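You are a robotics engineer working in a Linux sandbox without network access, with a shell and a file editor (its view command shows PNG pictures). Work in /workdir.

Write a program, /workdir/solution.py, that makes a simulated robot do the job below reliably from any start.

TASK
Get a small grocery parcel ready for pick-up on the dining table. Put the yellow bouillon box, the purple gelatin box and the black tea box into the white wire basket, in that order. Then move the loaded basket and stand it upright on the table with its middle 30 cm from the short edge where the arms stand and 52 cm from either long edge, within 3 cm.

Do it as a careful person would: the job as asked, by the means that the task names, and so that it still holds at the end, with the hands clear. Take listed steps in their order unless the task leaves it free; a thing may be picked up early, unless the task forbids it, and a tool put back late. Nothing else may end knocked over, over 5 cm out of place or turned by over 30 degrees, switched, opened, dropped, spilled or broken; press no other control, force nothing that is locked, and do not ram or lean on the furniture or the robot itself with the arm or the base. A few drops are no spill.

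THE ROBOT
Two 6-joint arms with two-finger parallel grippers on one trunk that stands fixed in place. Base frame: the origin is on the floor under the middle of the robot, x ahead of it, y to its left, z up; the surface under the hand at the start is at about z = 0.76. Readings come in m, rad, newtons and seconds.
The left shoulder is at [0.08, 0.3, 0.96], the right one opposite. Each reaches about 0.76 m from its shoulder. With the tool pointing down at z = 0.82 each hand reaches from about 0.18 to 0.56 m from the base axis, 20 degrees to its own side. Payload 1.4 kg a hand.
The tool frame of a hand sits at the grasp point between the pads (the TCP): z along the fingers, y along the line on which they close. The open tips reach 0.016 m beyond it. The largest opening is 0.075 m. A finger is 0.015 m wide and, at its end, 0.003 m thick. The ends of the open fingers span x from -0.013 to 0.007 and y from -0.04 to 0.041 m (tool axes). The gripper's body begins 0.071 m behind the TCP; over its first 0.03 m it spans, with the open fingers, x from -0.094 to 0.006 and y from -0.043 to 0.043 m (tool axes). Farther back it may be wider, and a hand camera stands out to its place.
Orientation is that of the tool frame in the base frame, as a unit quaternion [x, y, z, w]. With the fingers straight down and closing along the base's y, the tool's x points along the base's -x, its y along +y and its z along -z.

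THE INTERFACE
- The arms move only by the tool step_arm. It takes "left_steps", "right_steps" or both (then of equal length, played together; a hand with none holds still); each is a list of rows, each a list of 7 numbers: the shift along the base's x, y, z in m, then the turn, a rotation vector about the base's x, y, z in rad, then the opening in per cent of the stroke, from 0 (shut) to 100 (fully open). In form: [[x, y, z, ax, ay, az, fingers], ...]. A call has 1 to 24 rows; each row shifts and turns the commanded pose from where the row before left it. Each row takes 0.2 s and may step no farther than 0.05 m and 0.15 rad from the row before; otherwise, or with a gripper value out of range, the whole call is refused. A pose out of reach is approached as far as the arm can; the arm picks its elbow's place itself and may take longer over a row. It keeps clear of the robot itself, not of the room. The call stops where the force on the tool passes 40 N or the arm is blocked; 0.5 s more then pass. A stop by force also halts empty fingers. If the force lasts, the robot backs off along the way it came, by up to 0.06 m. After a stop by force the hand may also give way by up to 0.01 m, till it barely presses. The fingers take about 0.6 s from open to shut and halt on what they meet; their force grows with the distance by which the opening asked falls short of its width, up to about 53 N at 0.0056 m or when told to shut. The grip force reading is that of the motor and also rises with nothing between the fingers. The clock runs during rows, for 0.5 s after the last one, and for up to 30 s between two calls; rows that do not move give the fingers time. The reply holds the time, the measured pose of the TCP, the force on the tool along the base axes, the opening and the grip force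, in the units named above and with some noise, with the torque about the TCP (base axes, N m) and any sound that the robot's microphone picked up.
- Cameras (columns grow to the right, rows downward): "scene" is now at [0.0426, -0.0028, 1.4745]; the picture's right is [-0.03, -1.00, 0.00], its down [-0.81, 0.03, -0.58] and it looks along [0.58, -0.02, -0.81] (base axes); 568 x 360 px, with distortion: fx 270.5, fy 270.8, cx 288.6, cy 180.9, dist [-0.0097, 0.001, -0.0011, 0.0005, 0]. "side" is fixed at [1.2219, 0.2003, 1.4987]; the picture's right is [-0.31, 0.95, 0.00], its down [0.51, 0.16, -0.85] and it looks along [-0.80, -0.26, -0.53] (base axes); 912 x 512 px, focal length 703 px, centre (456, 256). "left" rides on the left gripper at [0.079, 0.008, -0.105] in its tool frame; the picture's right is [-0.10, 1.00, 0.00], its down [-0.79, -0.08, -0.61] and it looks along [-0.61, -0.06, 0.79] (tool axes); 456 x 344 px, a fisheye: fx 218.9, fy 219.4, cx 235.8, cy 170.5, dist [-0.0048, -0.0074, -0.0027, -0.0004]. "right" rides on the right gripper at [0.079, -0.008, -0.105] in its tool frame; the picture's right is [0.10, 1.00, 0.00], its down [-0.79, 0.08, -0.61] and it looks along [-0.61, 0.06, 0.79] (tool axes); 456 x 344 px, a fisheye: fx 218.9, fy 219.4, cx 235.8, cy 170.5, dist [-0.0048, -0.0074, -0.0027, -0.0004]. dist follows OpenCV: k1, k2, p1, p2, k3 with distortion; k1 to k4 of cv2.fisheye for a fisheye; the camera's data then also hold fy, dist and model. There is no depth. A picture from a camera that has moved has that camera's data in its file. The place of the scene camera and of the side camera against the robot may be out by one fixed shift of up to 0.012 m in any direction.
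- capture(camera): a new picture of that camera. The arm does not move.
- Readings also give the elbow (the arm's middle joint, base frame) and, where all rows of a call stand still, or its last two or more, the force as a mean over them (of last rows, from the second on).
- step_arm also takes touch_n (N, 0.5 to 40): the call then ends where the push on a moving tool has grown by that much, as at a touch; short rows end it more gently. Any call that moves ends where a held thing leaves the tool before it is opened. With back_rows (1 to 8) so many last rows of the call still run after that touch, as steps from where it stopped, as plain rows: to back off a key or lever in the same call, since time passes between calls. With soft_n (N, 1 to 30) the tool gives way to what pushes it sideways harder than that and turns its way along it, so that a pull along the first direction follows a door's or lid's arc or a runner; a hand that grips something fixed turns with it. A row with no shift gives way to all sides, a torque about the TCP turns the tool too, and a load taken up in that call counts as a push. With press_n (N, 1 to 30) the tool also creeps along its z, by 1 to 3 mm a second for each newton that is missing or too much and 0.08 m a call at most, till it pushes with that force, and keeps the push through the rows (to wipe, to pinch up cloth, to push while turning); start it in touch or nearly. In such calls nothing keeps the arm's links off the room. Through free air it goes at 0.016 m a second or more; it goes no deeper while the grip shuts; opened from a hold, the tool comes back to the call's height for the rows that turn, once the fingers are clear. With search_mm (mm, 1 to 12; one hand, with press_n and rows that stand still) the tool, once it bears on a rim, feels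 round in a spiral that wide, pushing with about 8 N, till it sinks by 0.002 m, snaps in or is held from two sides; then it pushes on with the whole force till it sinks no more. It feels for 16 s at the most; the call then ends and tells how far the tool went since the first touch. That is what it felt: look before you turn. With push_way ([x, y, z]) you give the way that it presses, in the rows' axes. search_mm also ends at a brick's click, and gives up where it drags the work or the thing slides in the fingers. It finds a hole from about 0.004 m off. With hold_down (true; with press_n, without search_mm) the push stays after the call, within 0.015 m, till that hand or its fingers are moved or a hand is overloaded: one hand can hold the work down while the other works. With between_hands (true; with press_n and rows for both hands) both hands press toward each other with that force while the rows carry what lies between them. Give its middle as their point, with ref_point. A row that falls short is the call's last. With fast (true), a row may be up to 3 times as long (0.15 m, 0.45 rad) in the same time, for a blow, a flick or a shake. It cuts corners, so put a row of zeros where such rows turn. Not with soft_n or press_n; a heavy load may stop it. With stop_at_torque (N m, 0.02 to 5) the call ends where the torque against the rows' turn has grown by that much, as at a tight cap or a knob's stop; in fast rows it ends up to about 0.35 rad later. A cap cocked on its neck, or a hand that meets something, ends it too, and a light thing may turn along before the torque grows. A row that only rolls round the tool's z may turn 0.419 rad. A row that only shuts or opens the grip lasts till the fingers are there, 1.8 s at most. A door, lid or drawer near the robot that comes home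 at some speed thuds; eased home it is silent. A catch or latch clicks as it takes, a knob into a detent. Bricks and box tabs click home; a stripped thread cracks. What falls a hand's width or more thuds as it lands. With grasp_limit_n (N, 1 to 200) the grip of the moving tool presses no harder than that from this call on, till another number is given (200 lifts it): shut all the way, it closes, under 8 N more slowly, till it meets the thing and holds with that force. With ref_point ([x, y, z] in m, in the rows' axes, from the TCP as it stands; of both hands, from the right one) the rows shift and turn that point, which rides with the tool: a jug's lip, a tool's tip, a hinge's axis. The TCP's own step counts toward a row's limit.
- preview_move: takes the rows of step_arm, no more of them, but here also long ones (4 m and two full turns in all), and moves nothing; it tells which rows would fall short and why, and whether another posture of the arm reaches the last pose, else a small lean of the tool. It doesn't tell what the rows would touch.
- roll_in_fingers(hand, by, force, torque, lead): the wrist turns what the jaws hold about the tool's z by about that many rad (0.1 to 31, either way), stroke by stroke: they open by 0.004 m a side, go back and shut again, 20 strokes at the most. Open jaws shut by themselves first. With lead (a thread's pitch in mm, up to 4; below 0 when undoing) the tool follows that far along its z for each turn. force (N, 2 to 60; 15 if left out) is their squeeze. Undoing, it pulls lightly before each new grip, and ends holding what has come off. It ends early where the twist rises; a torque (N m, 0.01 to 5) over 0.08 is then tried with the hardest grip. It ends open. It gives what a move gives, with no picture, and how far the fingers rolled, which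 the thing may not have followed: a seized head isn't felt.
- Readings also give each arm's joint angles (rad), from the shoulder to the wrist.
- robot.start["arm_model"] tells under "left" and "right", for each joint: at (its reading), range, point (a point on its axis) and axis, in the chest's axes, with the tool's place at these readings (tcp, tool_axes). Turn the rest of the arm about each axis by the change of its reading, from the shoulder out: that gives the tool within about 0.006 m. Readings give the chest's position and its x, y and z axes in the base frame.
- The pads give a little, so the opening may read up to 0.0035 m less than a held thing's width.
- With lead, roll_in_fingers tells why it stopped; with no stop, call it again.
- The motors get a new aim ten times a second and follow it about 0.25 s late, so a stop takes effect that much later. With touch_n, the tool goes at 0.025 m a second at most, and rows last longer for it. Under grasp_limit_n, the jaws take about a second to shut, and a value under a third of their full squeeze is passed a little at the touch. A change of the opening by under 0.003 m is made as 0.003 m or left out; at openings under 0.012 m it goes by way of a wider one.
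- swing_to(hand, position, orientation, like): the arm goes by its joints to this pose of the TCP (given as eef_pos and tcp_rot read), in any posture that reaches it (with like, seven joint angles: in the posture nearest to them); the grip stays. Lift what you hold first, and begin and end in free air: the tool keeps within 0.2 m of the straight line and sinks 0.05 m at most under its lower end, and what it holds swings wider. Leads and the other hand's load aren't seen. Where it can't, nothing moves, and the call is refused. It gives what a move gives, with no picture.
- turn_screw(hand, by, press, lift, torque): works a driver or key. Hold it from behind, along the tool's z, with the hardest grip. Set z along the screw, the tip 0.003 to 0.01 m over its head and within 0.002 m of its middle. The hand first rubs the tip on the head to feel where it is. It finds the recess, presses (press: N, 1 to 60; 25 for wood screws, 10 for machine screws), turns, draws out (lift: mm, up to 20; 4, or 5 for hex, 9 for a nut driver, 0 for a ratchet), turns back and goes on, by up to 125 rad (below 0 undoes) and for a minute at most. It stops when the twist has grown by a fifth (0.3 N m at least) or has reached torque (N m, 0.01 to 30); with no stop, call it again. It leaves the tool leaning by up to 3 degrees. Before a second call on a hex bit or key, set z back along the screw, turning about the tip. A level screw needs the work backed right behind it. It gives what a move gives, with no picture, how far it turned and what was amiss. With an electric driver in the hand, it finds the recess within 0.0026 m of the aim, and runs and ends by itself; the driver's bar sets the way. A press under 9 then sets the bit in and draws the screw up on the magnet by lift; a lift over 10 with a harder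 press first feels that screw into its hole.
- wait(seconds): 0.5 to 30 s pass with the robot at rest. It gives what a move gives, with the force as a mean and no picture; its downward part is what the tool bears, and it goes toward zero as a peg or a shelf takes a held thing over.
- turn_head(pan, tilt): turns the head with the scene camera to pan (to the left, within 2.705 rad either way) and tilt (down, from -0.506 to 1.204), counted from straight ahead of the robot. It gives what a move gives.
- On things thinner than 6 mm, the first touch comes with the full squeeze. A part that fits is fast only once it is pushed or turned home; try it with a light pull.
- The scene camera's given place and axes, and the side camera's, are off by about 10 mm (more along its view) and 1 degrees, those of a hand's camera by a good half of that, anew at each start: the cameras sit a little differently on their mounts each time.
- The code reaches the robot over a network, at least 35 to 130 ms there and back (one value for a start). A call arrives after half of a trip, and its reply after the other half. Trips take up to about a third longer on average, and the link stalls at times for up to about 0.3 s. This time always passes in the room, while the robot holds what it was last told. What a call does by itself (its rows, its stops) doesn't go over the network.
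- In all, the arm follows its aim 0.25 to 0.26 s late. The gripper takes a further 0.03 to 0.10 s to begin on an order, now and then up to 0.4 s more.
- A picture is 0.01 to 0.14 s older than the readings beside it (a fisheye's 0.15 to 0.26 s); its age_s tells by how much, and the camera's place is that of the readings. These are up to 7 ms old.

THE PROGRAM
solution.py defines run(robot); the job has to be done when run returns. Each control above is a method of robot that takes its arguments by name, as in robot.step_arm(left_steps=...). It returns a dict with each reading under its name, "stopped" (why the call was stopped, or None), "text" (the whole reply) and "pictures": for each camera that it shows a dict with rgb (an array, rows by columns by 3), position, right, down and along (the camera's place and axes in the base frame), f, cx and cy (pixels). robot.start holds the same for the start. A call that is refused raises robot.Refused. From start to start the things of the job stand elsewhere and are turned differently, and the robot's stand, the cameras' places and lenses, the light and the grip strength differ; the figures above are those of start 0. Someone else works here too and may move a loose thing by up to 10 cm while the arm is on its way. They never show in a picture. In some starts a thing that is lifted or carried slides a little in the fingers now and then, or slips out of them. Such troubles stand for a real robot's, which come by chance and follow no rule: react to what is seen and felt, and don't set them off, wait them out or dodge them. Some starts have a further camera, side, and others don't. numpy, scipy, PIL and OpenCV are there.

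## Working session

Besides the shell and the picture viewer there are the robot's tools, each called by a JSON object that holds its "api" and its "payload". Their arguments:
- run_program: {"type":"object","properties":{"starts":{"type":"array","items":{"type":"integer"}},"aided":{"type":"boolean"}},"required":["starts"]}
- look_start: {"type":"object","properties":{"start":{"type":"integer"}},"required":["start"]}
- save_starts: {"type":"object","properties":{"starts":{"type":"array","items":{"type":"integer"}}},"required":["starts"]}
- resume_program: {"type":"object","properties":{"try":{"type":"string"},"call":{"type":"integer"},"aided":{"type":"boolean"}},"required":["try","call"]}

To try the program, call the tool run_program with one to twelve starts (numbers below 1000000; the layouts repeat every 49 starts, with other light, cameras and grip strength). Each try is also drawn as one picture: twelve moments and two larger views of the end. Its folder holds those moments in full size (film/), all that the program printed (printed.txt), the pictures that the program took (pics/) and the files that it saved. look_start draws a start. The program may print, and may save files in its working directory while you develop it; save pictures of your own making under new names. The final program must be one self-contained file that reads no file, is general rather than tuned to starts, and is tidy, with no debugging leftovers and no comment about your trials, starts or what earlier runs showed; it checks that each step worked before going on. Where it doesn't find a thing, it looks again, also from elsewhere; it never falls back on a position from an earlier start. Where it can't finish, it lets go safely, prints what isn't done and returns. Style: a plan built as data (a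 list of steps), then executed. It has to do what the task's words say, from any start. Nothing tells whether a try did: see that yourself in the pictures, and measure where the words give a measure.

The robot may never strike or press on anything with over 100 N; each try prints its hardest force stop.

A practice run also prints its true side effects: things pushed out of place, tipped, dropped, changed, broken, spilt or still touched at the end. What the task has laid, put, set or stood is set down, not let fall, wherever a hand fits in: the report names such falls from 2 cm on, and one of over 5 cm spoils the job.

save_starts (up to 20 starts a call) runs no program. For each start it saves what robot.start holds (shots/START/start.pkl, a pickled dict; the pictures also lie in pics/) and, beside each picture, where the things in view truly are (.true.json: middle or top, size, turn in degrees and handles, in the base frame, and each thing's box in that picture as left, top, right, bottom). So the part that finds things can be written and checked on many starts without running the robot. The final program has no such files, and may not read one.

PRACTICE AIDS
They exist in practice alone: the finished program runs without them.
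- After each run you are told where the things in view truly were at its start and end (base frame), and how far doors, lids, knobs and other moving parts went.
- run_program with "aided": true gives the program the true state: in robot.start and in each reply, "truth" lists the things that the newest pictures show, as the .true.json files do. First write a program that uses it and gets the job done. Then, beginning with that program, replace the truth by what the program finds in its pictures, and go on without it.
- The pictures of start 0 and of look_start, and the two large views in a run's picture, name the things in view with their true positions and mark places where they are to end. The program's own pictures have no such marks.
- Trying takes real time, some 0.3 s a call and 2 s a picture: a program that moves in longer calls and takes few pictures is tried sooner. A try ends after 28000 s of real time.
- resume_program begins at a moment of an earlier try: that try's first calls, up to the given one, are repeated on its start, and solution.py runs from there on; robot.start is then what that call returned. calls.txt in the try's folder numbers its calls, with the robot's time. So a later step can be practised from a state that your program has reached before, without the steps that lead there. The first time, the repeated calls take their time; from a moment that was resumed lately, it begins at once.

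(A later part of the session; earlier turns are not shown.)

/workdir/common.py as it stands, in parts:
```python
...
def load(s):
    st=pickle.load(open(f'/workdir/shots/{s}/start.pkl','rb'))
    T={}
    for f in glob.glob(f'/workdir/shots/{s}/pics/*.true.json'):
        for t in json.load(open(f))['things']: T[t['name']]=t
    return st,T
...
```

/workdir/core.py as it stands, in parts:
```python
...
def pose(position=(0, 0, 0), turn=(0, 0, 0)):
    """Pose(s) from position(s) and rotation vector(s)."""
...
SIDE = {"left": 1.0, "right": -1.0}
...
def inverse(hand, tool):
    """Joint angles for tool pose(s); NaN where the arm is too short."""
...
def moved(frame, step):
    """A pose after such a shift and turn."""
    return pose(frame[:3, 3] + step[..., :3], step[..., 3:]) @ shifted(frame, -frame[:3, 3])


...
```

{"api": "run_program", "payload": {"starts": [10,2,25], "aided": true}}

```text
start 10: the program crashed; ended at 219 s after 142 calls; force stops 0; side effects: box gelatin broken; picture: runs/009_start10/film.png
truly, at the start (base frame, m): bouillon box middle [0.532, 0.319, 0.796], turned -107.0 degrees; chest basket top [0.472, 0.038, 0.766], turned 0.0 degrees; box of gelatin middle [0.413, -0.373, 0.797], turned -56.0 degrees; box of black tea middle [0.676, -0.283, 0.797], turned 178.0 degrees; freezer basket middle [0.472, 0.038, 0.845], turned 0.0 degrees; dining table top [1.36, -0.02, 0.76], turned -90.0 degrees
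truly, at the end (base frame, m): bouillon box middle [0.465, -0.009, 0.802], turned -72.0 degrees; chest basket top [0.472, 0.038, 0.766], turned 0.0 degrees; box of gelatin middle [0.495, 0.137, 0.803], turned 81.0 degrees; box of black tea middle [0.483, 0.079, 0.876], turned -107.0 degrees; freezer basket middle [0.472, 0.038, 0.845], turned 0.0 degrees; dining table top [1.36, -0.02, 0.76], turned -90.0 degrees
 [-6.9  0.6 -9.5] [3.1 0.7 1.5]
 over [6.2 5.3 0.3] 0.0215 51.6 [0.6 0.1 0.7] [-1.3 -2.5 -5.4]
 set [6.9 5.3 3.6] 0.0215 51.8 [1.9 5.3 5.2] [0.479 0.113 0.805]
 left [0.477 0.111 0.804] 79.0 {'centre': [0.479, 0.113, 0.803], 'size': [0.085, 0.03, 0.075], 'yaw': 79.0, 'tilt': 0, 'foot_top_z': [0.766, 0.841]}
box of black tea right cost 3.58 tilt 34.0 askew [-0. -0. -0.]
 down [ 1.8 -1.3  2.1] 0.0747 0.0 [-0.2 -0.5  6.1]
 shut [-4.9  0.   1.9] 0.064 7.1 [-1.5  0.2 -4.5]
 up [-2.6 -0.4 -2.8] 0.064 7.6 [ -7.2  -0.1 -24.8] [ 1.8 -0.5  3.9]
 over [2.2 2.2 7.8] 0.064 7.4 [4.7 6.3 4. ] [-2.7 -1.  25.1]
 set [-1.3 -2.1 20.2] 0.0648 10.8 [ 6.3  6.9 42.8] [0.487 0.119 0.877]
 left [0.482 0.111 0.804] -101.0 {'centre': [0.49, 0.102, 0.89], 'size': [0.12, 0.065, 0.075], 'yaw': -105.0, 'tilt': 33, 'foot_top_z': [0.825, 0.954]}
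left tilt 35.0
right tilt 29.999999999999996
variant 1
Traceback (most recent call last):
  File "solution.py", line 954, in run
    return _run(robot)
  File "solution.py", line 938, in run
    carry(g,np.radians((0,22,45)[k]))
    ~~~~~^^^^^^^^^^^^^^^^^^^^^^^^^^^^
  File "solution.py", line 926, in carry
    print(h,'tilt',np.degrees(tilt)); g.fingers([h],.04); go(g,h,sp,a.joints(B@H[h]@pose((0,0,-.05))))
                                                          ~~^^^^^^^^^^^^^^^^^^^^^^^^^^^^^^^^^^^^^^^^^^
  File "solution.py", line 901, in go
    g.travel(h,r)
    ~~~~~~~~^^^^^
  File "solution.py", line 844, in travel
    self.follow({hand: [forward(hand, waypoints[0])[0], *path]})
    ~~~~~~~~~~~^^^^^^^^^^^^^^^^^^^^^^^^^^^^^^^^^^^^^^^^^^^^^^^^^
  File "solution.py", line 834, in follow
    self.send(steps, **options)
    ~~~~~~~~~^^^^^^^^^^^^^^^^^^
  File "solution.py", line 823, in send
    self.reading = self.robot.step_arm(**{key: rows[key][first:first + 24] for key in rows}, **options)
                   ~~~~~~~~~~~~~~~~~~~^^^^^^^^^^^^^^^^^^^^^^^^^^^^^^^^^^^^^^^^^^^^^^^^^^^^^^^^^^^^^^^^^
  File "solution.py", line 871, in f
    r=getattr(s.r,name)(**k); s.log.append((name,k,r))
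Refused: row 1 steps farther than a row can; nothing moved

start 2: the program ran to its end; ended at 199 s after 135 calls; force stops 1, the hardest at 59 N; side effects: box black tea broken; box black tea is still touched; picture: runs/009_start2/film.png
truly, at the start (base frame, m): bouillon box middle [0.381, 0.35, 0.796], turned 30.0 degrees; chest basket top [0.497, 0.03, 0.766], turned 0.0 degrees; box of gelatin middle [0.509, -0.238, 0.797], turned 110.0 degrees; box of black tea middle [0.643, -0.256, 0.797], turned 167.0 degrees; freezer basket middle [0.497, 0.03, 0.845], turned 0.0 degrees; dining table top [1.36, -0.07, 0.76], turned -90.0 degrees
truly, at the end (base frame, m): bouillon box middle [0.486, 0.001, 0.802], turned 70.0 degrees; chest basket top [0.497, 0.03, 0.766], turned 0.0 degrees; box of gelatin middle [0.51, 0.15, 0.803], turned 72.0 degrees; box of black tea middle [0.509, 0.145, 0.878], turned -109.0 degrees; freezer basket middle [0.497, 0.03, 0.845], turned 0.0 degrees; dining table top [1.36, -0.07, 0.76], turned -90.0 degrees
left 206 306 248 287 248 268 242
right 295 261 250 227 256 297 288
bouillon box left cost 0.06 tilt 14.0 askew [ 0. -0.  0.]
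 down [-0.7  0.2  1.5] 0.054 0.1 [ 2.7 -0.1  4.1]
 shut [ 0.7  1.1 -0.4] 0.0235 12.5 [ 0.4 -0.9 -0.8]
 up [ 2.   0.  -2.7] 0.0235 12.3 [-2.  -1.3 -9.4] [ 0.1 -0.8  0.6]
 over [-0.1  0.2 -0.1] 0.0235 12.5 [-0.3  0.3 -0.4] [-0.7  1.9 -1.7]
 set [-2.3  1.6  0.8] 0.0235 12.8 [-0.1 -2.2  5. ] [0.486 0.001 0.806]
 left [0.486 0.001 0.802] 69.0 {'centre': [0.486, 0.0, 0.802], 'size': [0.088, 0.024, 0.072], 'yaw': 70.0, 'tilt': 0, 'foot_top_z': [0.766, 0.838]}
box of gelatin right cost 2.68 tilt 35.0 askew [ 1.  0. -0.]
 down [ 0.1 -0.8  1.4] 0.058 0.0 [1.5 1.3 4.3]
 shut [1.6 0.1 1.7] 0.0292 16.4 [-0.4  0.3 -0.3]
 up [-0.2  0.1 -2.5] 0.0292 16.4 [ -3.2  -0.2 -14.9] [0.2 0.3 0.5]
 over [ 5.7  4.7 -0.1] 0.0292 15.7 [-2.3 -1.8 -9.6] [-0.8 -2.7 -3.9]
 set [7.1 4.7 2. ] 0.0292 15.7 [0.3 2.2 2.9] [0.491 0.129 0.804]
 left [0.491 0.13  0.804] 71.0 {'centre': [0.492, 0.129, 0.803], 'size': [0.085, 0.03, 0.075], 'yaw': 71.0, 'tilt': 0, 'foot_top_z': [0.766, 0.841]}
box of black tea right cost 3.81 tilt 36.0 askew [-0. -0. -0.]
 down [5.7 0.9 1.2] 0.075 0.1 [ 2.  -0.4  1.9]
 shut [0.9 1.3 0. ] 0.0497 42.5 [-3.1 -0.7 -7.1]
 up [-0.5 -0.3 -3.6] 0.0438 43.7 [ -5.8  -0.3 -15.9] [ 1.8 -1.3  8.6]
 over [-9.2 -8.5 10.4] 0.0438 43.9 [ 2.5  5.2 20.1] [-2.1 -2.7  8.1]
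 set [-5.4 -6.7 19.5] 0.0438 43.6 [15.7 22.4 61.7] [0.504 0.145 0.877]
STOP stopped in row 1 (right hand): the force on the tool passed its limit at 59 N (the readings are from after the stop); the commanded pose is now the measured one
TROUBLE stopped in row 1 (right hand): the force on the tool passed its limit at 59 N (the readings are from after the stop); the commanded pose is now the measured one
variant 0

start 25: the program ran to its end; ended at 193 s after 130 calls; force stops 0; side effects: stock cube box broken; picture: runs/009_start25/film.png
truly, at the start (base frame, m): bouillon box middle [0.446, 0.211, 0.796], turned 80.0 degrees; chest basket top [0.444, -0.049, 0.766], turned 0.0 degrees; box of gelatin middle [0.404, -0.451, 0.797], turned 29.0 degrees; box of black tea middle [0.677, -0.246, 0.797], turned 20.0 degrees; freezer basket middle [0.444, -0.049, 0.845], turned 0.0 degrees
truly, at the end (base frame, m): bouillon box middle [0.587, -0.06, 0.802], turned 63.0 degrees; chest basket top [0.617, -0.022, 0.766], turned 0.0 degrees; box of gelatin middle [0.609, 0.048, 0.803], turned 94.0 degrees; box of black tea middle [0.681, -0.25, 0.797], turned 16.0 degrees; freezer basket middle [0.617, -0.022, 0.845], turned 0.0 degrees; dining table top [1.36, -0.02, 0.76], turned -90.0 degrees
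left 220 257 194 272 223 202 256
right 299 219 245 287 280 186 217
bouillon box left cost 0.21 tilt 26.0 askew [-1.  0. -0.]
 down [-1.1  0.2  2.3] 0.0529 0.1 [ 4.4 -0.   1.3]
 shut [-1.6  0.2  0.3] 0.0158 59.5 [-2.1 -0.7 -2.1]
 up [ 0.2  0.4 -2.5] 0.0128 59.9 [-4.1 -0.3 -7.7] [-1.1  0.9  2.1]
 over [-4.9  3.7 -0.3] 0.0122 59.5 [ 0.4  0.1 -1.4] [0.5 2.5 0.4]
 set [ 0.8 -1.3  0.7] 0.0122 60.0 [ 0.6 -0.3  1.1] [ 0.415 -0.087  0.803]
 left [ 0.414 -0.088  0.802] 63.0 {'centre': [0.415, -0.086, 0.802], 'size': [0.088, 0.024, 0.072], 'yaw': 63.0, 'tilt': 0, 'foot_top_z': [0.766, 0.838]}
box of gelatin right cost 0.31 tilt 15.0 askew [ 0. -0.  0.]
 down [ 1.2 -0.6  1.7] 0.0571 0.1 [ 3.7 -1.4  2.3]
 shut [ 0.3 -0.4  1. ] 0.0293 12.4 [-0.9  1.9 -1.8]
 up [-0.3 -0.6 -2.9] 0.0293 13.0 [-5.2  3.9 -9.8] [ 0.6 -2.5  1.9]
 over [ 3.6  2.  -0.4] 0.0293 12.1 [-0.8 -0.4 -5. ] [ 0.2 -7.3 -2.7]
 set [ 0.1 -0.8  0.6] 0.0293 12.5 [0.2 2.  4.7] [0.436 0.022 0.807]
 left [0.435 0.027 0.804] 94.0 {'centre': [0.436, 0.021, 0.803], 'size': [0.085, 0.03, 0.075], 'yaw': 94.0, 'tilt': 0, 'foot_top_z': [0.766, 0.841]}
box of black tea no plan
left tilt 25.0
right tilt 29.999999999999996
 shut [-1.9  1.2  0.9] 0.0058 30.1 [0.8 1.3 1.4]
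 shut [-2.  -1.   0.3] 0.0058 31.0 [ 2.1 -3.2  0.7]
 up [ 1.1  0.  -5.8] 0.0059 30.2 [ -7.2   3.4 -20. ]
 up [-0.1 -1.2 -6.4] 0.0058 30.8 [ -6.8  -2.  -20.5]
{'centre': [0.431, -0.049, 0.853], 'size': [0.206, 0.392, 0.17], 'yaw': 0.0, 'tilt': 3, 'foot_top_z': [0.762, 0.943]}
{'centre': [0.61, -0.022, 0.857], 'size': [0.206, 0.392, 0.17], 'yaw': 0.0, 'tilt': 2, 'foot_top_z': [0.768, 0.946]}
 set [7.6 0.4 3.5] 0.0058 30.4 [-0.7  0.9  1.7]
 set [ 5.3 -2.9  2.7] 0.0058 31.0 [ 0.2 -5.   1.3]
{'centre': [0.617, -0.022, 0.845], 'size': [0.206, 0.392, 0.17], 'yaw': 0.0, 'tilt': 0, 'foot_top_z': [0.76, 0.93]}
variant 2
```

View /workdir/runs/009_start10/film.png

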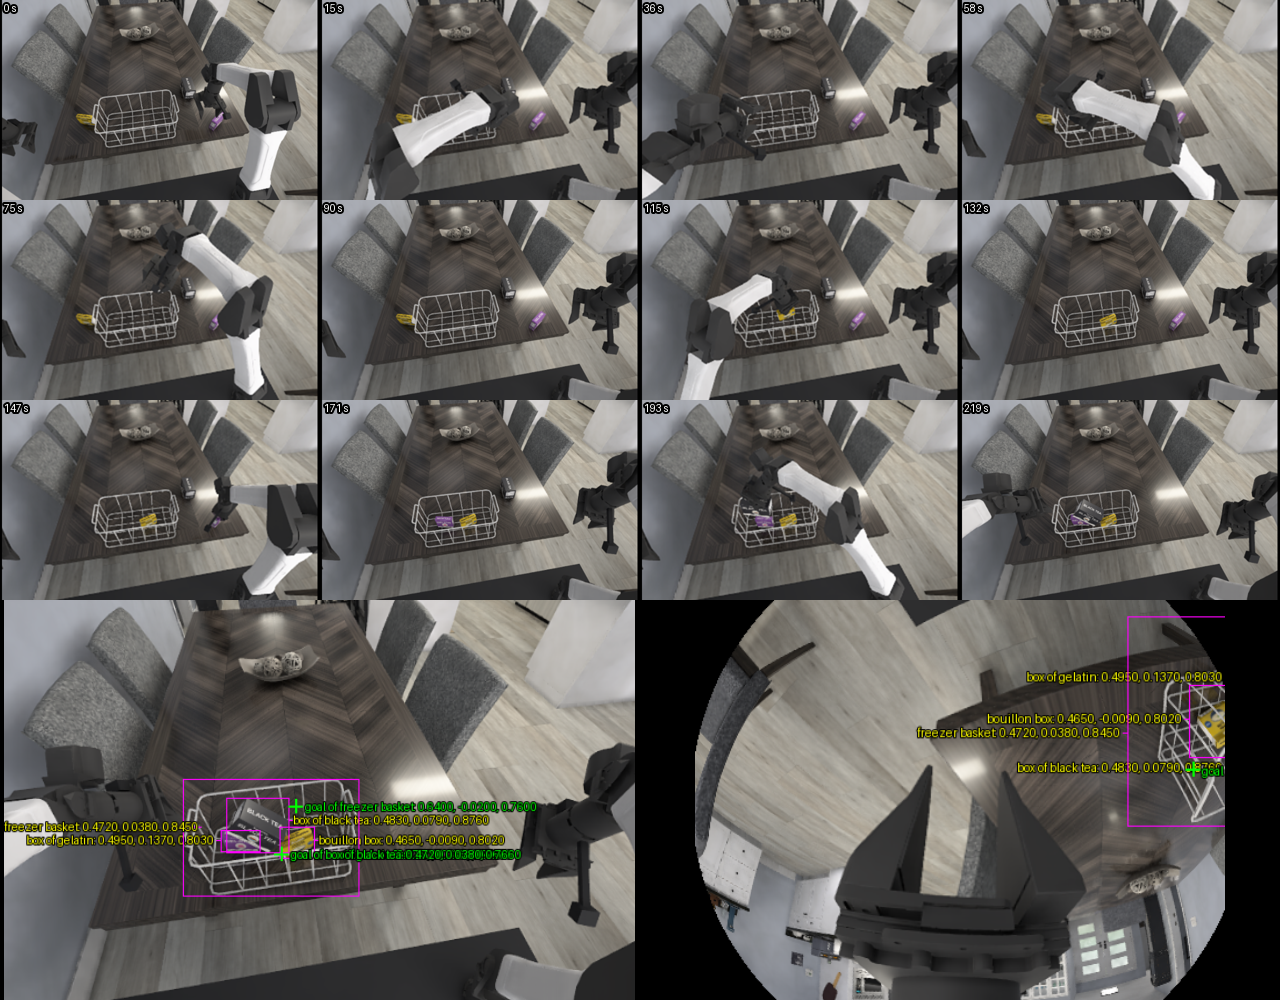

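```bash
cd /workdir; cat runs/009_start10/printed.txt | head -24; python3 - <<'EOF'
import pickle,numpy as np
np.set_printoptions(precision=3,suppress=True,linewidth=170)
log,st=pickle.load(open('runs/009_start10/log.pkl','rb'))
print(np.degrees(st[:6]),np.degrees(st[15:21]))
for n,k,r in log[-9:]:
    if n=='step_arm':
        h='left' if 'left_steps' in k else 'right'
        print(n,h,len(k[h+'_steps']),np.array(k[h+'_steps']).sum(0)[:3],r[h+'_eef_pos'],r[h+'_joint angles'],r[h+'_wrist_force'],r['text'][:150].replace('\n',' | '))
    else: print(n,k)
EOF
```

```text
left 227 302 269 258 282 231 203
right 319 301 239 287 256 238 268
bouillon box left cost 0.58 tilt 19.0 askew [0. 0. 0.]
 down [0.3 1.1 0.8] 0.0459 0.0 [ 2.6 -1.   5.3]
 shut [-2.5 -0.9  0.7] 0.0233 18.8 [ 0.1 -0.6 -0.9]
 up [ 0.9 -0.5 -3.2] 0.0233 18.6 [ -5.   -0.6 -17.4] [ 0.4 -0.6  0.6]
 over [-9.3  8.5 -1.9] 0.0233 18.4 [-0.8  0.3 -1. ] [-1.1  2.2 -0.9]
 set [ 0.2  0.6 -0.6] 0.0233 18.0 [ 1.3 -1.6  3.9] [ 0.465 -0.009  0.805]
 left [ 0.465 -0.01   0.802] -73.0 {'centre': [0.465, -0.009, 0.802], 'size': [0.088, 0.024, 0.072], 'yaw': -73.0, 'tilt': 0, 'foot_top_z': [0.766, 0.838]}
box of gelatin right cost 0.95 tilt 29.0 askew [0. 0. 0.]
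 down [ 1.  -0.4  2. ] 0.0559 0.1 [1.2 1.1 3. ]
 shut [-2.   0.3 -0.7] 0.0233 51.3 [-2.3 -0.3 -1.7]
 up [ 0.1 -0.1 -3.4] 0.0218 51.9 [-6.9  0.6 -9.5] [3.1 0.7 1.5]
 over [6.2 5.3 0.3] 0.0215 51.6 [0.6 0.1 0.7] [-1.3 -2.5 -5.4]
 set [6.9 5.3 3.6] 0.0215 51.8 [1.9 5.3 5.2] [0.479 0.113 0.805]
 left [0.477 0.111 0.804] 79.0 {'centre': [0.479, 0.113, 0.803], 'size': [0.085, 0.03, 0.075], 'yaw': 79.0, 'tilt': 0, 'foot_top_z': [0.766, 0.841]}
box of black tea right cost 3.58 tilt 34.0 askew [-0. -0. -0.]
 down [ 1.8 -1.3  2.1] 0.0747 0.0 [-0.2 -0.5  6.1]
 shut [-4.9  0.   1.9] 0.064 7.1 [-1.5  0.2 -4.5]
 up [-2.6 -0.4 -2.8] 0.064 7.6 [ -7.2  -0.1 -24.8] [ 1.8 -0.5  3.9]
 over [2.2 2.2 7.8] 0.064 7.4 [4.7 6.3 4. ] [-2.7 -1.  25.1]
 set [-1.3 -2.1 20.2] 0.0648 10.8 [ 6.3  6.9 42.8] [0.487 0.119 0.877]
 left [0.482 0.111 0.804] -101.0 {'centre': [0.49, 0.102, 0.89], 'size': [0.12, 0.065, 0.075], 'yaw': -105.0, 'tilt': 33, 'foot_top_z': [0.825, 0.954]}
left tilt 35.0
[-0.183  0.495 -0.511 -0.287 -0.043 -1.38 ] [-0.141  0.402  0.355  1.655  0.521  0.546]
step_arm right 6 [-0.    -0.     0.045] [0.4739, 0.0846, 0.8467] [0.689, 0.911, 0.0, 1.101, 0.604, 1.222, -0.592] [-2.8, -3.1, 3.9] time_s: 202.4 | left_eef_pos: [0.2456, 0.3984, 1.0435] | left_tcp_rot: [-0.242, 0.955, 0.044, 0.167] | left_wrist_force: [0.8, -0.7, 0.1] | left_wrist_torque:
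capture {'camera': 'right'}
capture {'camera': 'side'}
step_arm right 24 [-0.044 -0.395  0.187] [0.419, -0.3158, 1.0087] [-0.101, 0.031, 0.0, 1.719, 0.888, 1.365, -0.312] [2.6, -0.5, 1.5] time_s: 208.2 | left_eef_pos: [0.2455, 0.3984, 1.0435] | left_tcp_rot: [-0.242, 0.955, 0.044, 0.167] | left_wrist_force: [0.2, -0.2, 0.0] | left_wrist_torque:
step_arm right 13 [-0.19  -0.11  -0.019] [0.2284, -0.4277, 0.9927] [-0.679, -0.321, 0.0, 2.032, 1.155, 1.494, -0.148] [2.3, -0.8, 0.9] time_s: 211.4 | left_eef_pos: [0.2455, 0.3984, 1.0435] | left_tcp_rot: [-0.242, 0.955, 0.044, 0.167] | left_wrist_force: [0.6, 0.5, 0.2] | left_mean force: [0
capture {'camera': 'scene'}
step_arm left 2 [0. 0. 0.] [0.2455, 0.3984, 1.0435] [-0.483, -0.351, 0.0, 1.854, 1.292, 1.578, 0.01] [0.5, 1.0, 0.2] time_s: 212.5 | left_eef_pos: [0.2455, 0.3984, 1.0435] | left_tcp_rot: [-0.242, 0.955, 0.044, 0.167] | left_wrist_force: [0.5, 1.0, 0.2] | left_mean force: [0
step_arm left 12 [ 0.204 -0.157 -0.082] [0.4477, 0.2442, 0.9655] [-0.012, 0.059, 0.0, 1.95, 0.485, 1.257, 0.232] [-0.6, 0.7, 2.1] time_s: 215.5 | left_eef_pos: [0.4477, 0.2442, 0.9655] | left_tcp_rot: [-0.065, 0.935, -0.181, 0.297] | left_wrist_force: [-0.6, 0.7, 2.1] | left_wrist_torque
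step_arm right 2 [0. 0. 0.] [0.2262, -0.4269, 0.992] [-0.681, -0.326, 0.0, 2.039, 1.157, 1.497, -0.141] [0.1, -0.9, 1.2] time_s: 218.9 | left_eef_pos: [0.4476, 0.244, 0.9653] | left_tcp_rot: [-0.065, 0.936, -0.182, 0.296] | left_wrist_force: [-1.6, -0.5, 1.7] | left_mean force: 
```

```bash
cd /workdir; python3 - <<'EOF'
import pickle,numpy as np,re
np.set_printoptions(precision=3,suppress=True,linewidth=170)
for run in ('009_start10','009_start2','009_start25'):
  log,st=pickle.load(open(f'runs/{run}/log.pkl','rb')); print(run)
  cmd={h:np.array(log[0][2][h+'_eef_pos']) for h in ('left','right')}
  for i,(n,k,r) in enumerate(log):
    if n=='step_arm':
        extra=[l for l in r['text'].split('\n') if not re.match(r'(left|right)_|time_s|chest|head',l)]
        for h in cmd:
            if h+'_steps' in k: cmd[h]=cmd[h]+np.array(k[h+'_steps']).sum(0)[:3]
        if extra: print(i,extra)
        if run.endswith('10') and i>85:
            h='left' if 'left_steps' in k else 'right'; print(i,h,len(k[h+'_steps']),(np.array(k[h+'_steps']).sum(0)[:3]*1000).round(),((r[h+'_eef_pos']-cmd[h])*1000).round(1),r[h+'_wrist_force'],r[h+'_finger_gap'],r.get(h+'_mean force'))
print(log[-3][2].keys())
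EOF
```

```text
009_start10
1 ["left joints allow a turn about the tool's z of: [1.396, -2.793]", "right joints allow a turn about the tool's z of: [2.094, -2.094]"]
2 ["left joints allow a turn about the tool's z of: [2.269, -2.269]"]
3 ["right joints allow a turn about the tool's z of: [2.269, -2.269]"]
5 ["left joints allow a turn about the tool's z of: [2.269, -2.094]"]
7 ["left joints allow a turn about the tool's z of: [0.698, -0.698]"]
8 ["left joints allow a turn about the tool's z of: [0.524, -0.524]"]
10 ["left joints allow a turn about the tool's z of: [0.349, -0.698]"]
11 ["left joints allow a turn about the tool's z of: [0.349, -0.349]"]
13 ["left joints allow a turn about the tool's z of: [0.524, -3.84]"]
14 ["left joints allow a turn about the tool's z of: [0.349, -3.84]"]
16 ["left joints allow a turn about the tool's z of: [3.665, -0.524]"]
17 ["left joints allow a turn about the tool's z of: [3.84, -0.349]"]
19 ["left joints allow a turn about the tool's z of: [2.094, -2.094]"]
21 ["left joints allow a turn about the tool's z of: [0.349, -3.84]"]
23 ["left joints allow a turn about the tool's z of: [2.269, -2.269]"]
24 ["right joints allow a turn about the tool's z of: [2.094, -2.269]"]
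26 ["right joints allow a turn about the tool's z of: [0.524, -0.524]"]
28 ["right joints allow a turn about the tool's z of: [0.524, -3.491]"]
29 ["right joints allow a turn about the tool's z of: [0.524, -3.665]"]
31 ["right joints allow a turn about the tool's z of: [3.665, -0.524]"]
33 ["right joints allow a turn about the tool's z of: [0.873, -3.142]"]
34 ["right joints allow a turn about the tool's z of: [0.524, -0.349]"]
36 ["right joints allow a turn about the tool's z of: [0.349, -3.84]"]
38 ["right joints allow a turn about the tool's z of: [3.84, -0.349]"]
39 ["right joints allow a turn about the tool's z of: [3.84, -0.349]"]
41 ["right joints allow a turn about the tool's z of: [2.269, -2.269]"]
43 ["left joints allow a turn about the tool's z of: [2.269, -2.269]"]
44 ["left joints allow a turn about the tool's z of: [0.175, -0.524]"]
45 ["left joints allow a turn about the tool's z of: [0.0, -0.349]"]
46 ["left joints allow a turn about the tool's z of: [0.0, -0.349]"]
47 ["left joints allow a turn about the tool's z of: [0.0, -0.349]"]
48 ["left joints allow a turn about the tool's z of: [0.0, -0.349]"]
51 ["left joints allow a turn about the tool's z of: [0.0, -0.873]"]
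52 ["left joints allow a turn about the tool's z of: [0.0, -0.873]"]
53 ["left joints allow a turn about the tool's z of: [0.0, -0.873]"]
55 ["left joints allow a turn about the tool's z of: [0.0, -0.873]"]
58 ["left joints allow a turn about the tool's z of: [0.0, -0.349]"]
60 ["left joints allow a turn about the tool's z of: [1.396, -2.793]"]
61 ["left joints allow a turn about the tool's z of: [1.396, -2.618]"]
62 ["left joints allow a turn about the tool's z of: [1.396, -2.618]"]
63 ["left joints allow a turn about the tool's z of: [1.396, -2.618]"]
64 ["left joints allow a turn about the tool's z of: [1.396, -2.618]"]
67 ["left joints allow a turn about the tool's z of: [1.396, -2.618]"]
69 ["left joints allow a turn about the tool's z of: [1.396, -2.618]"]
70 ["left joints allow a turn about the tool's z of: [1.396, -2.618]"]
73 ["left joints allow a turn about the tool's z of: [1.92, -2.269]"]
74 ["left joints allow a turn about the tool's z of: [2.269, -2.269]"]
76 ["right joints allow a turn about the tool's z of: [2.269, -2.269]"]
77 ["right joints allow a turn about the tool's z of: [1.222, -2.967]"]
78 ["right joints allow a turn about the tool's z of: [1.222, -2.967]"]
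79 ["right joints allow a turn about the tool's z of: [1.222, -2.967]"]
80 ["right joints allow a turn about the tool's z of: [1.222, -2.967]"]
83 ["right joints allow a turn about the tool's z of: [1.222, -2.967]"]
84 ["right joints allow a turn about the tool's z of: [1.222, -2.967]"]
85 ["right joints allow a turn about the tool's z of: [1.222, -2.967]"]
86 ["right joints allow a turn about the tool's z of: [1.222, -2.967]"]
86 right 1 [ 1. -0.  2.] [-1.2  1.3 -0.5] [-2.1, -0.2, -0.9] 0.0559 None
88 ["right joints allow a turn about the tool's z of: [1.222, -2.967]", 'heard: crack']
88 right 2 [0. 0. 0.] [-0.9  0.9 -0. ] [-2.0, 0.3, -0.7] 0.0233 [-2.82, 0.31, -0.07]
91 ["right joints allow a turn about the tool's z of: [1.222, -2.967]"]
91 right 6 [-1.  0. 45.] [-5.5  1.7 -7.8] [0.1, -0.1, -3.4] 0.0218 None
93 ["right joints allow a turn about the tool's z of: [1.92, -2.094]"]
93 right 24 [147. 281. 178.] [-3.6 -1.8 -2.4] [-9.8, -4.0, -6.4] 0.0215 None
94 ["right joints allow a turn about the tool's z of: [2.618, -1.396]"]
94 right 16 [ -83.  189. -169.] [-0.5 -1.2 -0.3] [-8.0, -6.3, -2.4] 0.0215 None
95 ["right joints allow a turn about the tool's z of: [2.618, -1.396]"]
95 right 1 [2. 2. 2.] [ 0.2 -1.4  1. ] [-6.6, -6.8, -2.1] 0.0215 None
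96 ["right joints allow a turn about the tool's z of: [2.618, -1.396]"]
96 right 1 [-1.  0. -1.] [ 0.8 -1.3  1.7] [6.2, 5.3, 0.3] 0.0215 None
99 ["right joints allow a turn about the tool's z of: [2.618, -1.396]"]
99 right 6 [  0.   0. -45.] [2.  4.  6.2] [6.9, 5.3, 3.6] 0.0215 None
101 ["right joints allow a turn about the tool's z of: [2.618, -1.396]"]
101 right 2 [0. 0. 0.] [2.3 3.6 6.4] [0.2, 0.0, -0.3] 0.0455 [0.49, 0.48, -0.16]
102 ["right joints allow a turn about the tool's z of: [2.618, -1.396]"]
102 right 6 [-0. -0. 45.] [-0.3  0.1 -3.2] [-2.5, -2.8, -2.4] 0.0455 None
105 ["right joints allow a turn about the tool's z of: [2.269, -1.92]"]
105 right 24 [-125. -473.  178.] [4.1 1.5 0.1] [5.7, 0.1, 3.2] 0.0455 None
106 ["right joints allow a turn about the tool's z of: [2.269, -2.269]"]
106 right 7 [-104.  -34.   -4.] [ 3.5 -1.   1.5] [1.9, -0.7, 2.0] 0.0455 None
108 ["right joints allow a turn about the tool's z of: [2.269, -2.269]"]
108 right 2 [0. 0. 0.] [2.6 0.  0.8] [2.1, -1.3, 2.1] 0.0747 [1.89, -1.45, 2.11]
109 ["right joints allow a turn about the tool's z of: [1.92, -2.094]"]
109 right 21 [ 421.  119. -174.] [-3.6  0.2  4. ] [-15.2, -1.2, -1.8] 0.0747 None
110 ["right joints allow a turn about the tool's z of: [1.92, -2.094]"]
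110 right 1 [ 4. -2. -3.] [0.1 0.8 5.1] [-10.1, -0.8, -1.0] 0.0747 None
111 ["right joints allow a turn about the tool's z of: [1.92, -2.094]"]
111 right 1 [-4. -1. -1.] [1.9 0.5 3.8] [5.3, 0.3, 1.1] 0.0747 None
112 ["right joints allow a turn about the tool's z of: [1.92, -2.094]"]
112 right 1 [-2.  0.  1.] [ 0.9 -0.1  1.6] [-0.3, -0.3, -0.2] 0.0747 None
115 ["right joints allow a turn about the tool's z of: [1.92, -2.094]"]
115 right 6 [  1.   0. -45.] [ 1.8 -0.   9.8] [1.8, -1.3, 2.1] 0.0747 None
116 ["right joints allow a turn about the tool's z of: [1.92, -2.094]"]
116 right 1 [ 0.  1. -6.] [1.9 0.  9.3] [8.0, 0.3, 1.5] 0.0747 None
118 ["right joints allow a turn about the tool's z of: [1.92, -2.094]"]
118 right 2 [0. 0. 0.] [0.3 0.1 5.3] [-4.9, 0.0, 1.9] 0.064 [-3.45, -0.11, 0.66]
121 ["right joints allow a turn about the tool's z of: [1.92, -2.094]"]
121 right 6 [-1. -0. 45.] [ -5.5  -0.1 -14.9] [-2.6, -0.4, -2.8] 0.064 None
123 ["right joints allow a turn about the tool's z of: [2.618, -1.571]"]
123 right 24 [-191.  392.  123.] [-0.7 -1.2  5.8] [-4.5, -4.3, -1.1] 0.064 None
124 ["right joints allow a turn about the tool's z of: [2.618, -1.396]"]
124 right 5 [   3.   -6. -117.] [ 5.9  9.7 43.4] [-5.5, -6.2, 6.0] 0.064 None
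125 ["right joints allow a turn about the tool's z of: [2.618, -1.396]"]
125 right 1 [ -4. -10. -15.] [11.6 19.6 48.8] [0.8, 0.4, 8.3] 0.064 None
126 ["right joints allow a turn about the tool's z of: [2.618, -1.396]"]
126 right 1 [ -6. -10. -15.] [17.4 27.8 53.4] [-4.4, -2.5, 7.5] 0.064 None
127 ["right joints allow a turn about the tool's z of: [2.618, -1.396]"]
127 right 1 [ -6.  -8. -14.] [22.  34.  57.3] [2.2, 2.2, 7.8] 0.064 None
130 ["right joints allow a turn about the tool's z of: [2.618, -1.396]"]
130 right 6 [  0.   0. -45.] [23.6 34.7 96.2] [-1.3, -2.1, 20.2] 0.0648 None
132 ["right joints allow a turn about the tool's z of: [2.618, -1.396]"]
132 right 2 [0. 0. 0.] [32.2 32.5 95. ] [-3.5, -2.7, 17.7] 0.0751 [-2.46, -2.37, 18.78]
133 ["right joints allow a turn about the tool's z of: [2.618, -1.396]"]
133 right 6 [-0. -0. 45.] [14.6  7.1 24. ] [-2.8, -3.1, 3.9] 0.0751 None
136 ["right joints allow a turn about the tool's z of: [2.443, -1.745]"]
136 right 24 [ -44. -395.  187.] [ 3.8  2.2 -1. ] [2.6, -0.5, 1.5] 0.0747 None
137 ["right joints allow a turn about the tool's z of: [2.443, -2.094]"]
137 right 13 [-190. -110.  -19.] [2.7 0.1 2. ] [2.3, -0.8, 0.9] 0.0747 [2.7, -1.66, 1.81]
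139 ["left joints allow a turn about the tool's z of: [2.269, -2.269]"]
139 left 2 [0. 0. 0.] [1.7 0.4 0.6] [0.5, 1.0, 0.2] 0.0403 [0.79, 0.42, 0.18]
140 ["left joints allow a turn about the tool's z of: [2.269, -1.745]"]
140 left 12 [ 204. -157.  -82.] [0.1 3.4 4.1] [-0.6, 0.7, 2.1] 0.0403 None
141 ["right joints allow a turn about the tool's z of: [2.443, -2.094]"]
141 right 2 [0. 0. 0.] [0.5 0.9 1.3] [0.1, -0.9, 1.2] 0.0389 [1.59, -0.95, 1.58]
009_start2
1 ["left joints allow a turn about the tool's z of: [2.094, -2.094]", "right joints allow a turn about the tool's z of: [2.094, -2.094]"]
2 ["left joints allow a turn about the tool's z of: [2.269, -2.269]"]
3 ["right joints allow a turn about the tool's z of: [2.269, -2.269]"]
5 ["left joints allow a turn about the tool's z of: [2.269, -2.094]"]
7 ["left joints allow a turn about the tool's z of: [0.698, -0.698]"]
8 ["left joints allow a turn about the tool's z of: [0.524, -0.524]"]
10 ["left joints allow a turn about the tool's z of: [0.524, -0.698]"]
11 ["left joints allow a turn about the tool's z of: [0.349, -0.524]"]
13 ["left joints allow a turn about the tool's z of: [3.84, -0.349]"]
15 ["left joints allow a turn about the tool's z of: [0.524, -3.665]"]
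16 ["left joints allow a turn about the tool's z of: [0.349, -3.84]"]
18 ["left joints allow a turn about the tool's z of: [2.793, -1.396]"]
19 ["left joints allow a turn about the tool's z of: [0.524, -0.524]"]
21 ["left joints allow a turn about the tool's z of: [2.094, -2.094]"]
23 ["left joints allow a turn about the tool's z of: [2.269, -2.269]"]
24 ["right joints allow a turn about the tool's z of: [2.618, -1.92]"]
26 ["right joints allow a turn about the tool's z of: [0.524, -3.665]"]
28 ["right joints allow a turn about the tool's z of: [0.873, -0.698]"]
29 ["right joints allow a turn about the tool's z of: [0.349, -0.349]"]
31 ["right joints allow a turn about the tool's z of: [2.793, -1.396]"]
33 ["right joints allow a turn about the tool's z of: [0.873, -3.316]"]
34 ["right joints allow a turn about the tool's z of: [0.349, -3.84]"]
36 ["right joints allow a turn about the tool's z of: [1.571, -2.443]"]
38 ["right joints allow a turn about the tool's z of: [3.665, -0.349]"]
40 ["right joints allow a turn about the tool's z of: [2.269, -2.269]"]
42 ["left joints allow a turn about the tool's z of: [2.269, -2.269]"]
43 ["left joints allow a turn about the tool's z of: [2.443, -1.745]"]
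44 ["left joints allow a turn about the tool's z of: [2.443, -1.745]"]
45 ["left joints allow a turn about the tool's z of: [2.443, -1.745]"]
46 ["left joints allow a turn about the tool's z of: [2.443, -1.745]"]
49 ["left joints allow a turn about the tool's z of: [2.443, -1.745]"]
50 ["left joints allow a turn about the tool's z of: [2.443, -1.745]"]
51 ["left joints allow a turn about the tool's z of: [2.443, -1.745]"]
53 ["left joints allow a turn about the tool's z of: [2.443, -1.745]"]
56 ["left joints allow a turn about the tool's z of: [2.443, -1.745]"]
58 ["left joints allow a turn about the tool's z of: [0.698, -0.349]"]
59 ["left joints allow a turn about the tool's z of: [0.524, -0.349]"]
60 ["left joints allow a turn about the tool's z of: [0.524, -0.349]"]
61 ["left joints allow a turn about the tool's z of: [0.524, -0.349]"]
64 ["left joints allow a turn about the tool's z of: [0.698, -0.349]"]
66 ["left joints allow a turn about the tool's z of: [0.698, -0.349]"]
67 ["left joints allow a turn about the tool's z of: [0.524, -0.349]"]
70 ["left joints allow a turn about the tool's z of: [2.269, -2.269]"]
72 ["right joints allow a turn about the tool's z of: [2.269, -2.269]"]
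73 ["right joints allow a turn about the tool's z of: [0.698, -0.349]"]
74 ["right joints allow a turn about the tool's z of: [0.349, 0.0]"]
75 ["right joints allow a turn about the tool's z of: [0.349, 0.0]"]
76 ["right joints allow a turn about the tool's z of: [0.349, 0.0]"]
77 ["right joints allow a turn about the tool's z of: [0.349, 0.0]"]
80 ["right joints allow a turn about the tool's z of: [0.873, 0.0]"]
81 ["right joints allow a turn about the tool's z of: [1.047, 0.0]"]
82 ["right joints allow a turn about the tool's z of: [0.873, 0.0]"]
83 ["right joints allow a turn about the tool's z of: [0.873, 0.0]"]
85 ["right joints allow a turn about the tool's z of: [0.873, 0.0]"]
88 ["right joints allow a turn about the tool's z of: [0.349, 0.0]"]
90 ["right joints allow a turn about the tool's z of: [0.349, -1.222]"]
91 ["right joints allow a turn about the tool's z of: [2.443, -1.571]"]
92 ["right joints allow a turn about the tool's z of: [2.443, -1.571]"]
93 ["right joints allow a turn about the tool's z of: [2.443, -1.571]"]
94 ["right joints allow a turn about the tool's z of: [2.443, -1.571]"]
97 ["right joints allow a turn about the tool's z of: [2.443, -1.571]"]
99 ["right joints allow a turn about the tool's z of: [2.443, -1.571]"]
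100 ["right joints allow a turn about the tool's z of: [2.443, -1.571]"]
103 ["right joints allow a turn about the tool's z of: [2.269, -2.094]"]
104 ["right joints allow a turn about the tool's z of: [2.269, -2.269]"]
106 ["right joints allow a turn about the tool's z of: [2.269, -2.269]"]
107 ["right joints allow a turn about the tool's z of: [1.745, -2.269]"]
108 ["right joints allow a turn about the tool's z of: [1.745, -2.269]"]
109 ["right joints allow a turn about the tool's z of: [1.745, -2.269]"]
110 ["right joints allow a turn about the tool's z of: [1.745, -2.269]"]
113 ["right joints allow a turn about the tool's z of: [1.745, -2.269]"]
114 ["right joints allow a turn about the tool's z of: [1.745, -2.269]"]
115 ["right joints allow a turn about the tool's z of: [1.745, -2.269]"]
116 ["right joints allow a turn about the tool's z of: [1.745, -2.269]"]
118 ["right joints allow a turn about the tool's z of: [1.745, -2.269]", 'heard: crack']
121 ["right joints allow a turn about the tool's z of: [1.745, -2.269]"]
123 ["right joints allow a turn about the tool's z of: [2.443, -1.571]"]
124 ["right joints allow a turn about the tool's z of: [2.443, -1.571]"]
125 ["right joints allow a turn about the tool's z of: [2.443, -1.571]"]
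126 ["right joints allow a turn about the tool's z of: [2.443, -1.571]"]
127 ["right joints allow a turn about the tool's z of: [2.443, -1.571]"]
130 ["right joints allow a turn about the tool's z of: [2.443, -1.571]"]
132 ["right joints allow a turn about the tool's z of: [2.443, -1.571]", 'stops so far: 1, the hardest at 59 N', 'stopped in row 1 (right hand): the force on the tool passed its limit at 59 N (the readings are from after the stop); the commanded pose is now the measured one']
009_start25
1 ["left joints allow a turn about the tool's z of: [2.094, -2.094]", "right joints allow a turn about the tool's z of: [2.094, -2.094]"]
2 ["left joints allow a turn about the tool's z of: [2.269, -2.269]"]
3 ["right joints allow a turn about the tool's z of: [2.269, -2.269]"]
5 ["left joints allow a turn about the tool's z of: [2.443, -1.92]"]
7 ["left joints allow a turn about the tool's z of: [0.698, -0.524]"]
8 ["left joints allow a turn about the tool's z of: [0.524, -0.524]"]
10 ["left joints allow a turn about the tool's z of: [0.524, -0.698]"]
11 ["left joints allow a turn about the tool's z of: [0.349, -0.349]"]
13 ["left joints allow a turn about the tool's z of: [0.698, -3.491]"]
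14 ["left joints allow a turn about the tool's z of: [0.349, -3.665]"]
16 ["left joints allow a turn about the tool's z of: [3.665, -0.524]"]
17 ["left joints allow a turn about the tool's z of: [3.665, -0.524]"]
19 ["left joints allow a turn about the tool's z of: [0.349, -3.84]"]
21 ["left joints allow a turn about the tool's z of: [3.665, -0.349]"]
23 ["left joints allow a turn about the tool's z of: [2.269, -2.269]"]
24 ["right joints allow a turn about the tool's z of: [2.618, -1.92]"]
26 ["right joints allow a turn about the tool's z of: [0.524, -3.665]"]
28 ["right joints allow a turn about the tool's z of: [0.698, -0.698]"]
29 ["right joints allow a turn about the tool's z of: [0.349, -0.349]"]
31 ["right joints allow a turn about the tool's z of: [3.665, -0.524]"]
33 ["right joints allow a turn about the tool's z of: [1.396, -2.793]"]
34 ["right joints allow a turn about the tool's z of: [0.349, -3.84]"]
36 ["right joints allow a turn about the tool's z of: [1.571, -2.443]"]
38 ["right joints allow a turn about the tool's z of: [2.443, -1.745]"]
40 ["right joints allow a turn about the tool's z of: [2.269, -2.269]"]
42 ["left joints allow a turn about the tool's z of: [2.269, -2.269]"]
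43 ["left joints allow a turn about the tool's z of: [3.491, -0.698]"]
44 ["left joints allow a turn about the tool's z of: [3.491, -0.698]"]
45 ["left joints allow a turn about the tool's z of: [3.491, -0.698]"]
48 ["left joints allow a turn about the tool's z of: [3.491, -0.698]"]
49 ["left joints allow a turn about the tool's z of: [3.491, -0.698]"]
50 ["left joints allow a turn about the tool's z of: [3.491, -0.698]"]
51 ["left joints allow a turn about the tool's z of: [3.491, -0.698]"]
53 ["left joints allow a turn about the tool's z of: [3.491, -0.698]", 'heard: crack']
56 ["left joints allow a turn about the tool's z of: [3.491, -0.698]"]
58 ["left joints allow a turn about the tool's z of: [0.524, -0.349]"]
59 ["left joints allow a turn about the tool's z of: [0.698, -0.175]"]
60 ["left joints allow a turn about the tool's z of: [0.698, -0.175]"]
61 ["left joints allow a turn about the tool's z of: [0.698, -0.349]"]
62 ["left joints allow a turn about the tool's z of: [0.698, -0.349]"]
65 ["left joints allow a turn about the tool's z of: [1.047, -0.349]"]
67 ["left joints allow a turn about the tool's z of: [1.047, -0.349]"]
68 ["left joints allow a turn about the tool's z of: [0.698, -0.349]"]
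71 ["left joints allow a turn about the tool's z of: [2.618, -1.745]"]
72 ["left joints allow a turn about the tool's z of: [2.269, -2.269]"]
74 ["right joints allow a turn about the tool's z of: [2.269, -2.269]"]
75 ["right joints allow a turn about the tool's z of: [3.142, -1.047]"]
76 ["right joints allow a turn about the tool's z of: [3.142, -1.047]"]
77 ["right joints allow a turn about the tool's z of: [3.142, -1.047]"]
80 ["right joints allow a turn about the tool's z of: [3.142, -1.047]"]
81 ["right joints allow a turn about the tool's z of: [3.142, -1.047]"]
82 ["right joints allow a turn about the tool's z of: [3.142, -1.047]"]
83 ["right joints allow a turn about the tool's z of: [3.142, -1.047]"]
85 ["right joints allow a turn about the tool's z of: [3.142, -1.047]"]
88 ["right joints allow a turn about the tool's z of: [3.142, -1.047]"]
90 ["right joints allow a turn about the tool's z of: [2.793, -1.222]"]
91 ["right joints allow a turn about the tool's z of: [3.142, -1.047]"]
92 ["right joints allow a turn about the tool's z of: [3.142, -1.047]"]
93 ["right joints allow a turn about the tool's z of: [3.142, -1.047]"]
94 ["right joints allow a turn about the tool's z of: [3.142, -1.047]"]
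97 ["right joints allow a turn about the tool's z of: [3.142, -1.047]"]
99 ["right joints allow a turn about the tool's z of: [3.142, -1.047]"]
100 ["right joints allow a turn about the tool's z of: [3.142, -1.047]"]
103 ["right joints allow a turn about the tool's z of: [2.269, -2.094]"]
104 ["right joints allow a turn about the tool's z of: [2.269, -2.269]"]
107 ["left joints allow a turn about the tool's z of: [2.269, -2.269]"]
108 ["left joints allow a turn about the tool's z of: [2.443, -1.571]"]
109 ["right joints allow a turn about the tool's z of: [2.269, -2.269]"]
110 ["right joints allow a turn about the tool's z of: [1.92, -2.269]"]
111 ["left joints allow a turn about the tool's z of: [2.618, -1.571]", "right joints allow a turn about the tool's z of: [1.92, -2.269]"]
112 ["left joints allow a turn about the tool's z of: [2.618, -1.571]", "right joints allow a turn about the tool's z of: [1.745, -2.443]"]
113 ["left joints allow a turn about the tool's z of: [2.618, -1.571]", "right joints allow a turn about the tool's z of: [1.745, -2.443]"]
114 ["left joints allow a turn about the tool's z of: [2.618, -1.571]", "right joints allow a turn about the tool's z of: [1.745, -2.443]"]
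115 ["left joints allow a turn about the tool's z of: [2.618, -1.571]", "right joints allow a turn about the tool's z of: [1.745, -2.443]"]
118 ["left joints allow a turn about the tool's z of: [2.618, -1.571]", "right joints allow a turn about the tool's z of: [1.745, -2.443]"]
122 ["left joints allow a turn about the tool's z of: [2.618, -1.571]", "right joints allow a turn about the tool's z of: [1.745, -2.443]"]
124 ["left joints allow a turn about the tool's z of: [2.443, -1.571]", "right joints allow a turn about the tool's z of: [1.571, -2.443]"]
126 ["left joints allow a turn about the tool's z of: [2.443, -1.571]", "right joints allow a turn about the tool's z of: [1.571, -2.443]"]
127 ["left joints allow a turn about the tool's z of: [2.443, -1.571]", "right joints allow a turn about the tool's z of: [1.571, -2.443]"]
128 ["left joints allow a turn about the tool's z of: [2.443, -1.745]", "right joints allow a turn about the tool's z of: [1.745, -2.443]"]
dict_keys(['stopped', 'text', 'time_s', 'left_eef_pos', 'left_tcp_rot', 'left_wrist_force', 'left_wrist_torque', 'left_finger_gap', 'left_grip_force', 'left_joint angles', 'left_elbow', 'right_eef_pos', 'right_tcp_rot', 'right_wrist_force', 'right_wrist_torque', 'right_finger_gap', 'right_grip_force', 'right_joint angles', 'right_elbow', "left joints allow a turn about the tool's z of", "right joints allow a turn about the tool's z of", 'chest position', 'chest axes', 'truth', 'pictures'])
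```

```bash
cd /workdir; cat > t7.py <<'EOF'
from common import *; from core import *
for run in ('009_start10','009_start2','009_start25'):
  log,st=pickle.load(open(f'runs/{run}/log.pkl','rb'))
  rd=lambda r,h:pose(r[h+'_eef_pos'],Rotation.from_quat(r[h+'_tcp_rot']).as_rotvec())
  for h in SIDE:
    cmd=rd(log[0][2],h); R=[]
    for i,(n,k,r) in enumerate(log[:112]):
        if n=='step_arm' and h+'_steps' in k:
            Q=[inverse(h,cmd)]
            for row in k[h+'_steps']: cmd=moved(cmd,np.array(row[:6])); Q.append(inverse(h,cmd))
            Q=np.array(Q); d=Q[-1]-Q[max(len(Q)-5,0)]; e=inverse(h,rd(r,h))-Q[-1]
            if len(Q)>4: R.append((d,e))
    D=np.array([x[0] for x in R]); E=np.degrees([x[1] for x in R])
    print(run,h,' | '.join(f"{np.median(E[D[:,j]>.02,j]):.2f} {np.median(E[D[:,j]<-.02,j]):.2f} sd {np.std(E[D[:,j]>.02,j]):.2f}" for j in range(6)))
EOF
python3 t7.py
```

```text
009_start10 left -0.07 0.29 sd 0.10 | -0.58 0.41 sd 0.15 | -0.46 0.42 sd 0.31 | -0.29 0.53 sd 0.22 | -0.29 0.38 sd 0.07 | -0.22 0.33 sd 0.10
009_start10 right -0.05 0.27 sd 0.09 | -0.36 0.47 sd 0.31 | -0.66 0.60 sd 0.44 | -0.23 0.37 sd 0.39 | -0.21 0.42 sd 0.20 | -0.28 0.42 sd 0.29
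009_start2 left -0.16 0.20 sd 0.16 | -0.59 0.48 sd 0.35 | -0.75 0.58 sd 0.18 | -0.53 0.64 sd 0.39 | -0.33 0.35 sd 0.42 | -0.29 0.35 sd 0.21
009_start2 right -0.23 0.15 sd 0.18 | -0.55 0.44 sd 0.33 | -0.41 0.39 sd 0.17 | -0.21 0.84 sd 0.53 | -0.25 0.54 sd 0.11 | -0.41 0.46 sd 0.30
009_start25 left -0.22 0.11 sd 0.13 | -0.61 0.39 sd 0.10 | -0.31 0.39 sd 0.37 | -0.24 0.25 sd 0.27 | -0.51 0.42 sd 0.14 | -0.21 0.16 sd 0.09
009_start25 right -0.22 0.22 sd 0.17 | -0.38 0.43 sd 0.38 | -0.07 0.15 sd 0.55 | -0.15 0.24 sd 0.45 | -0.38 0.48 sd 0.15 | -0.22 0.02 sd 0.21
```

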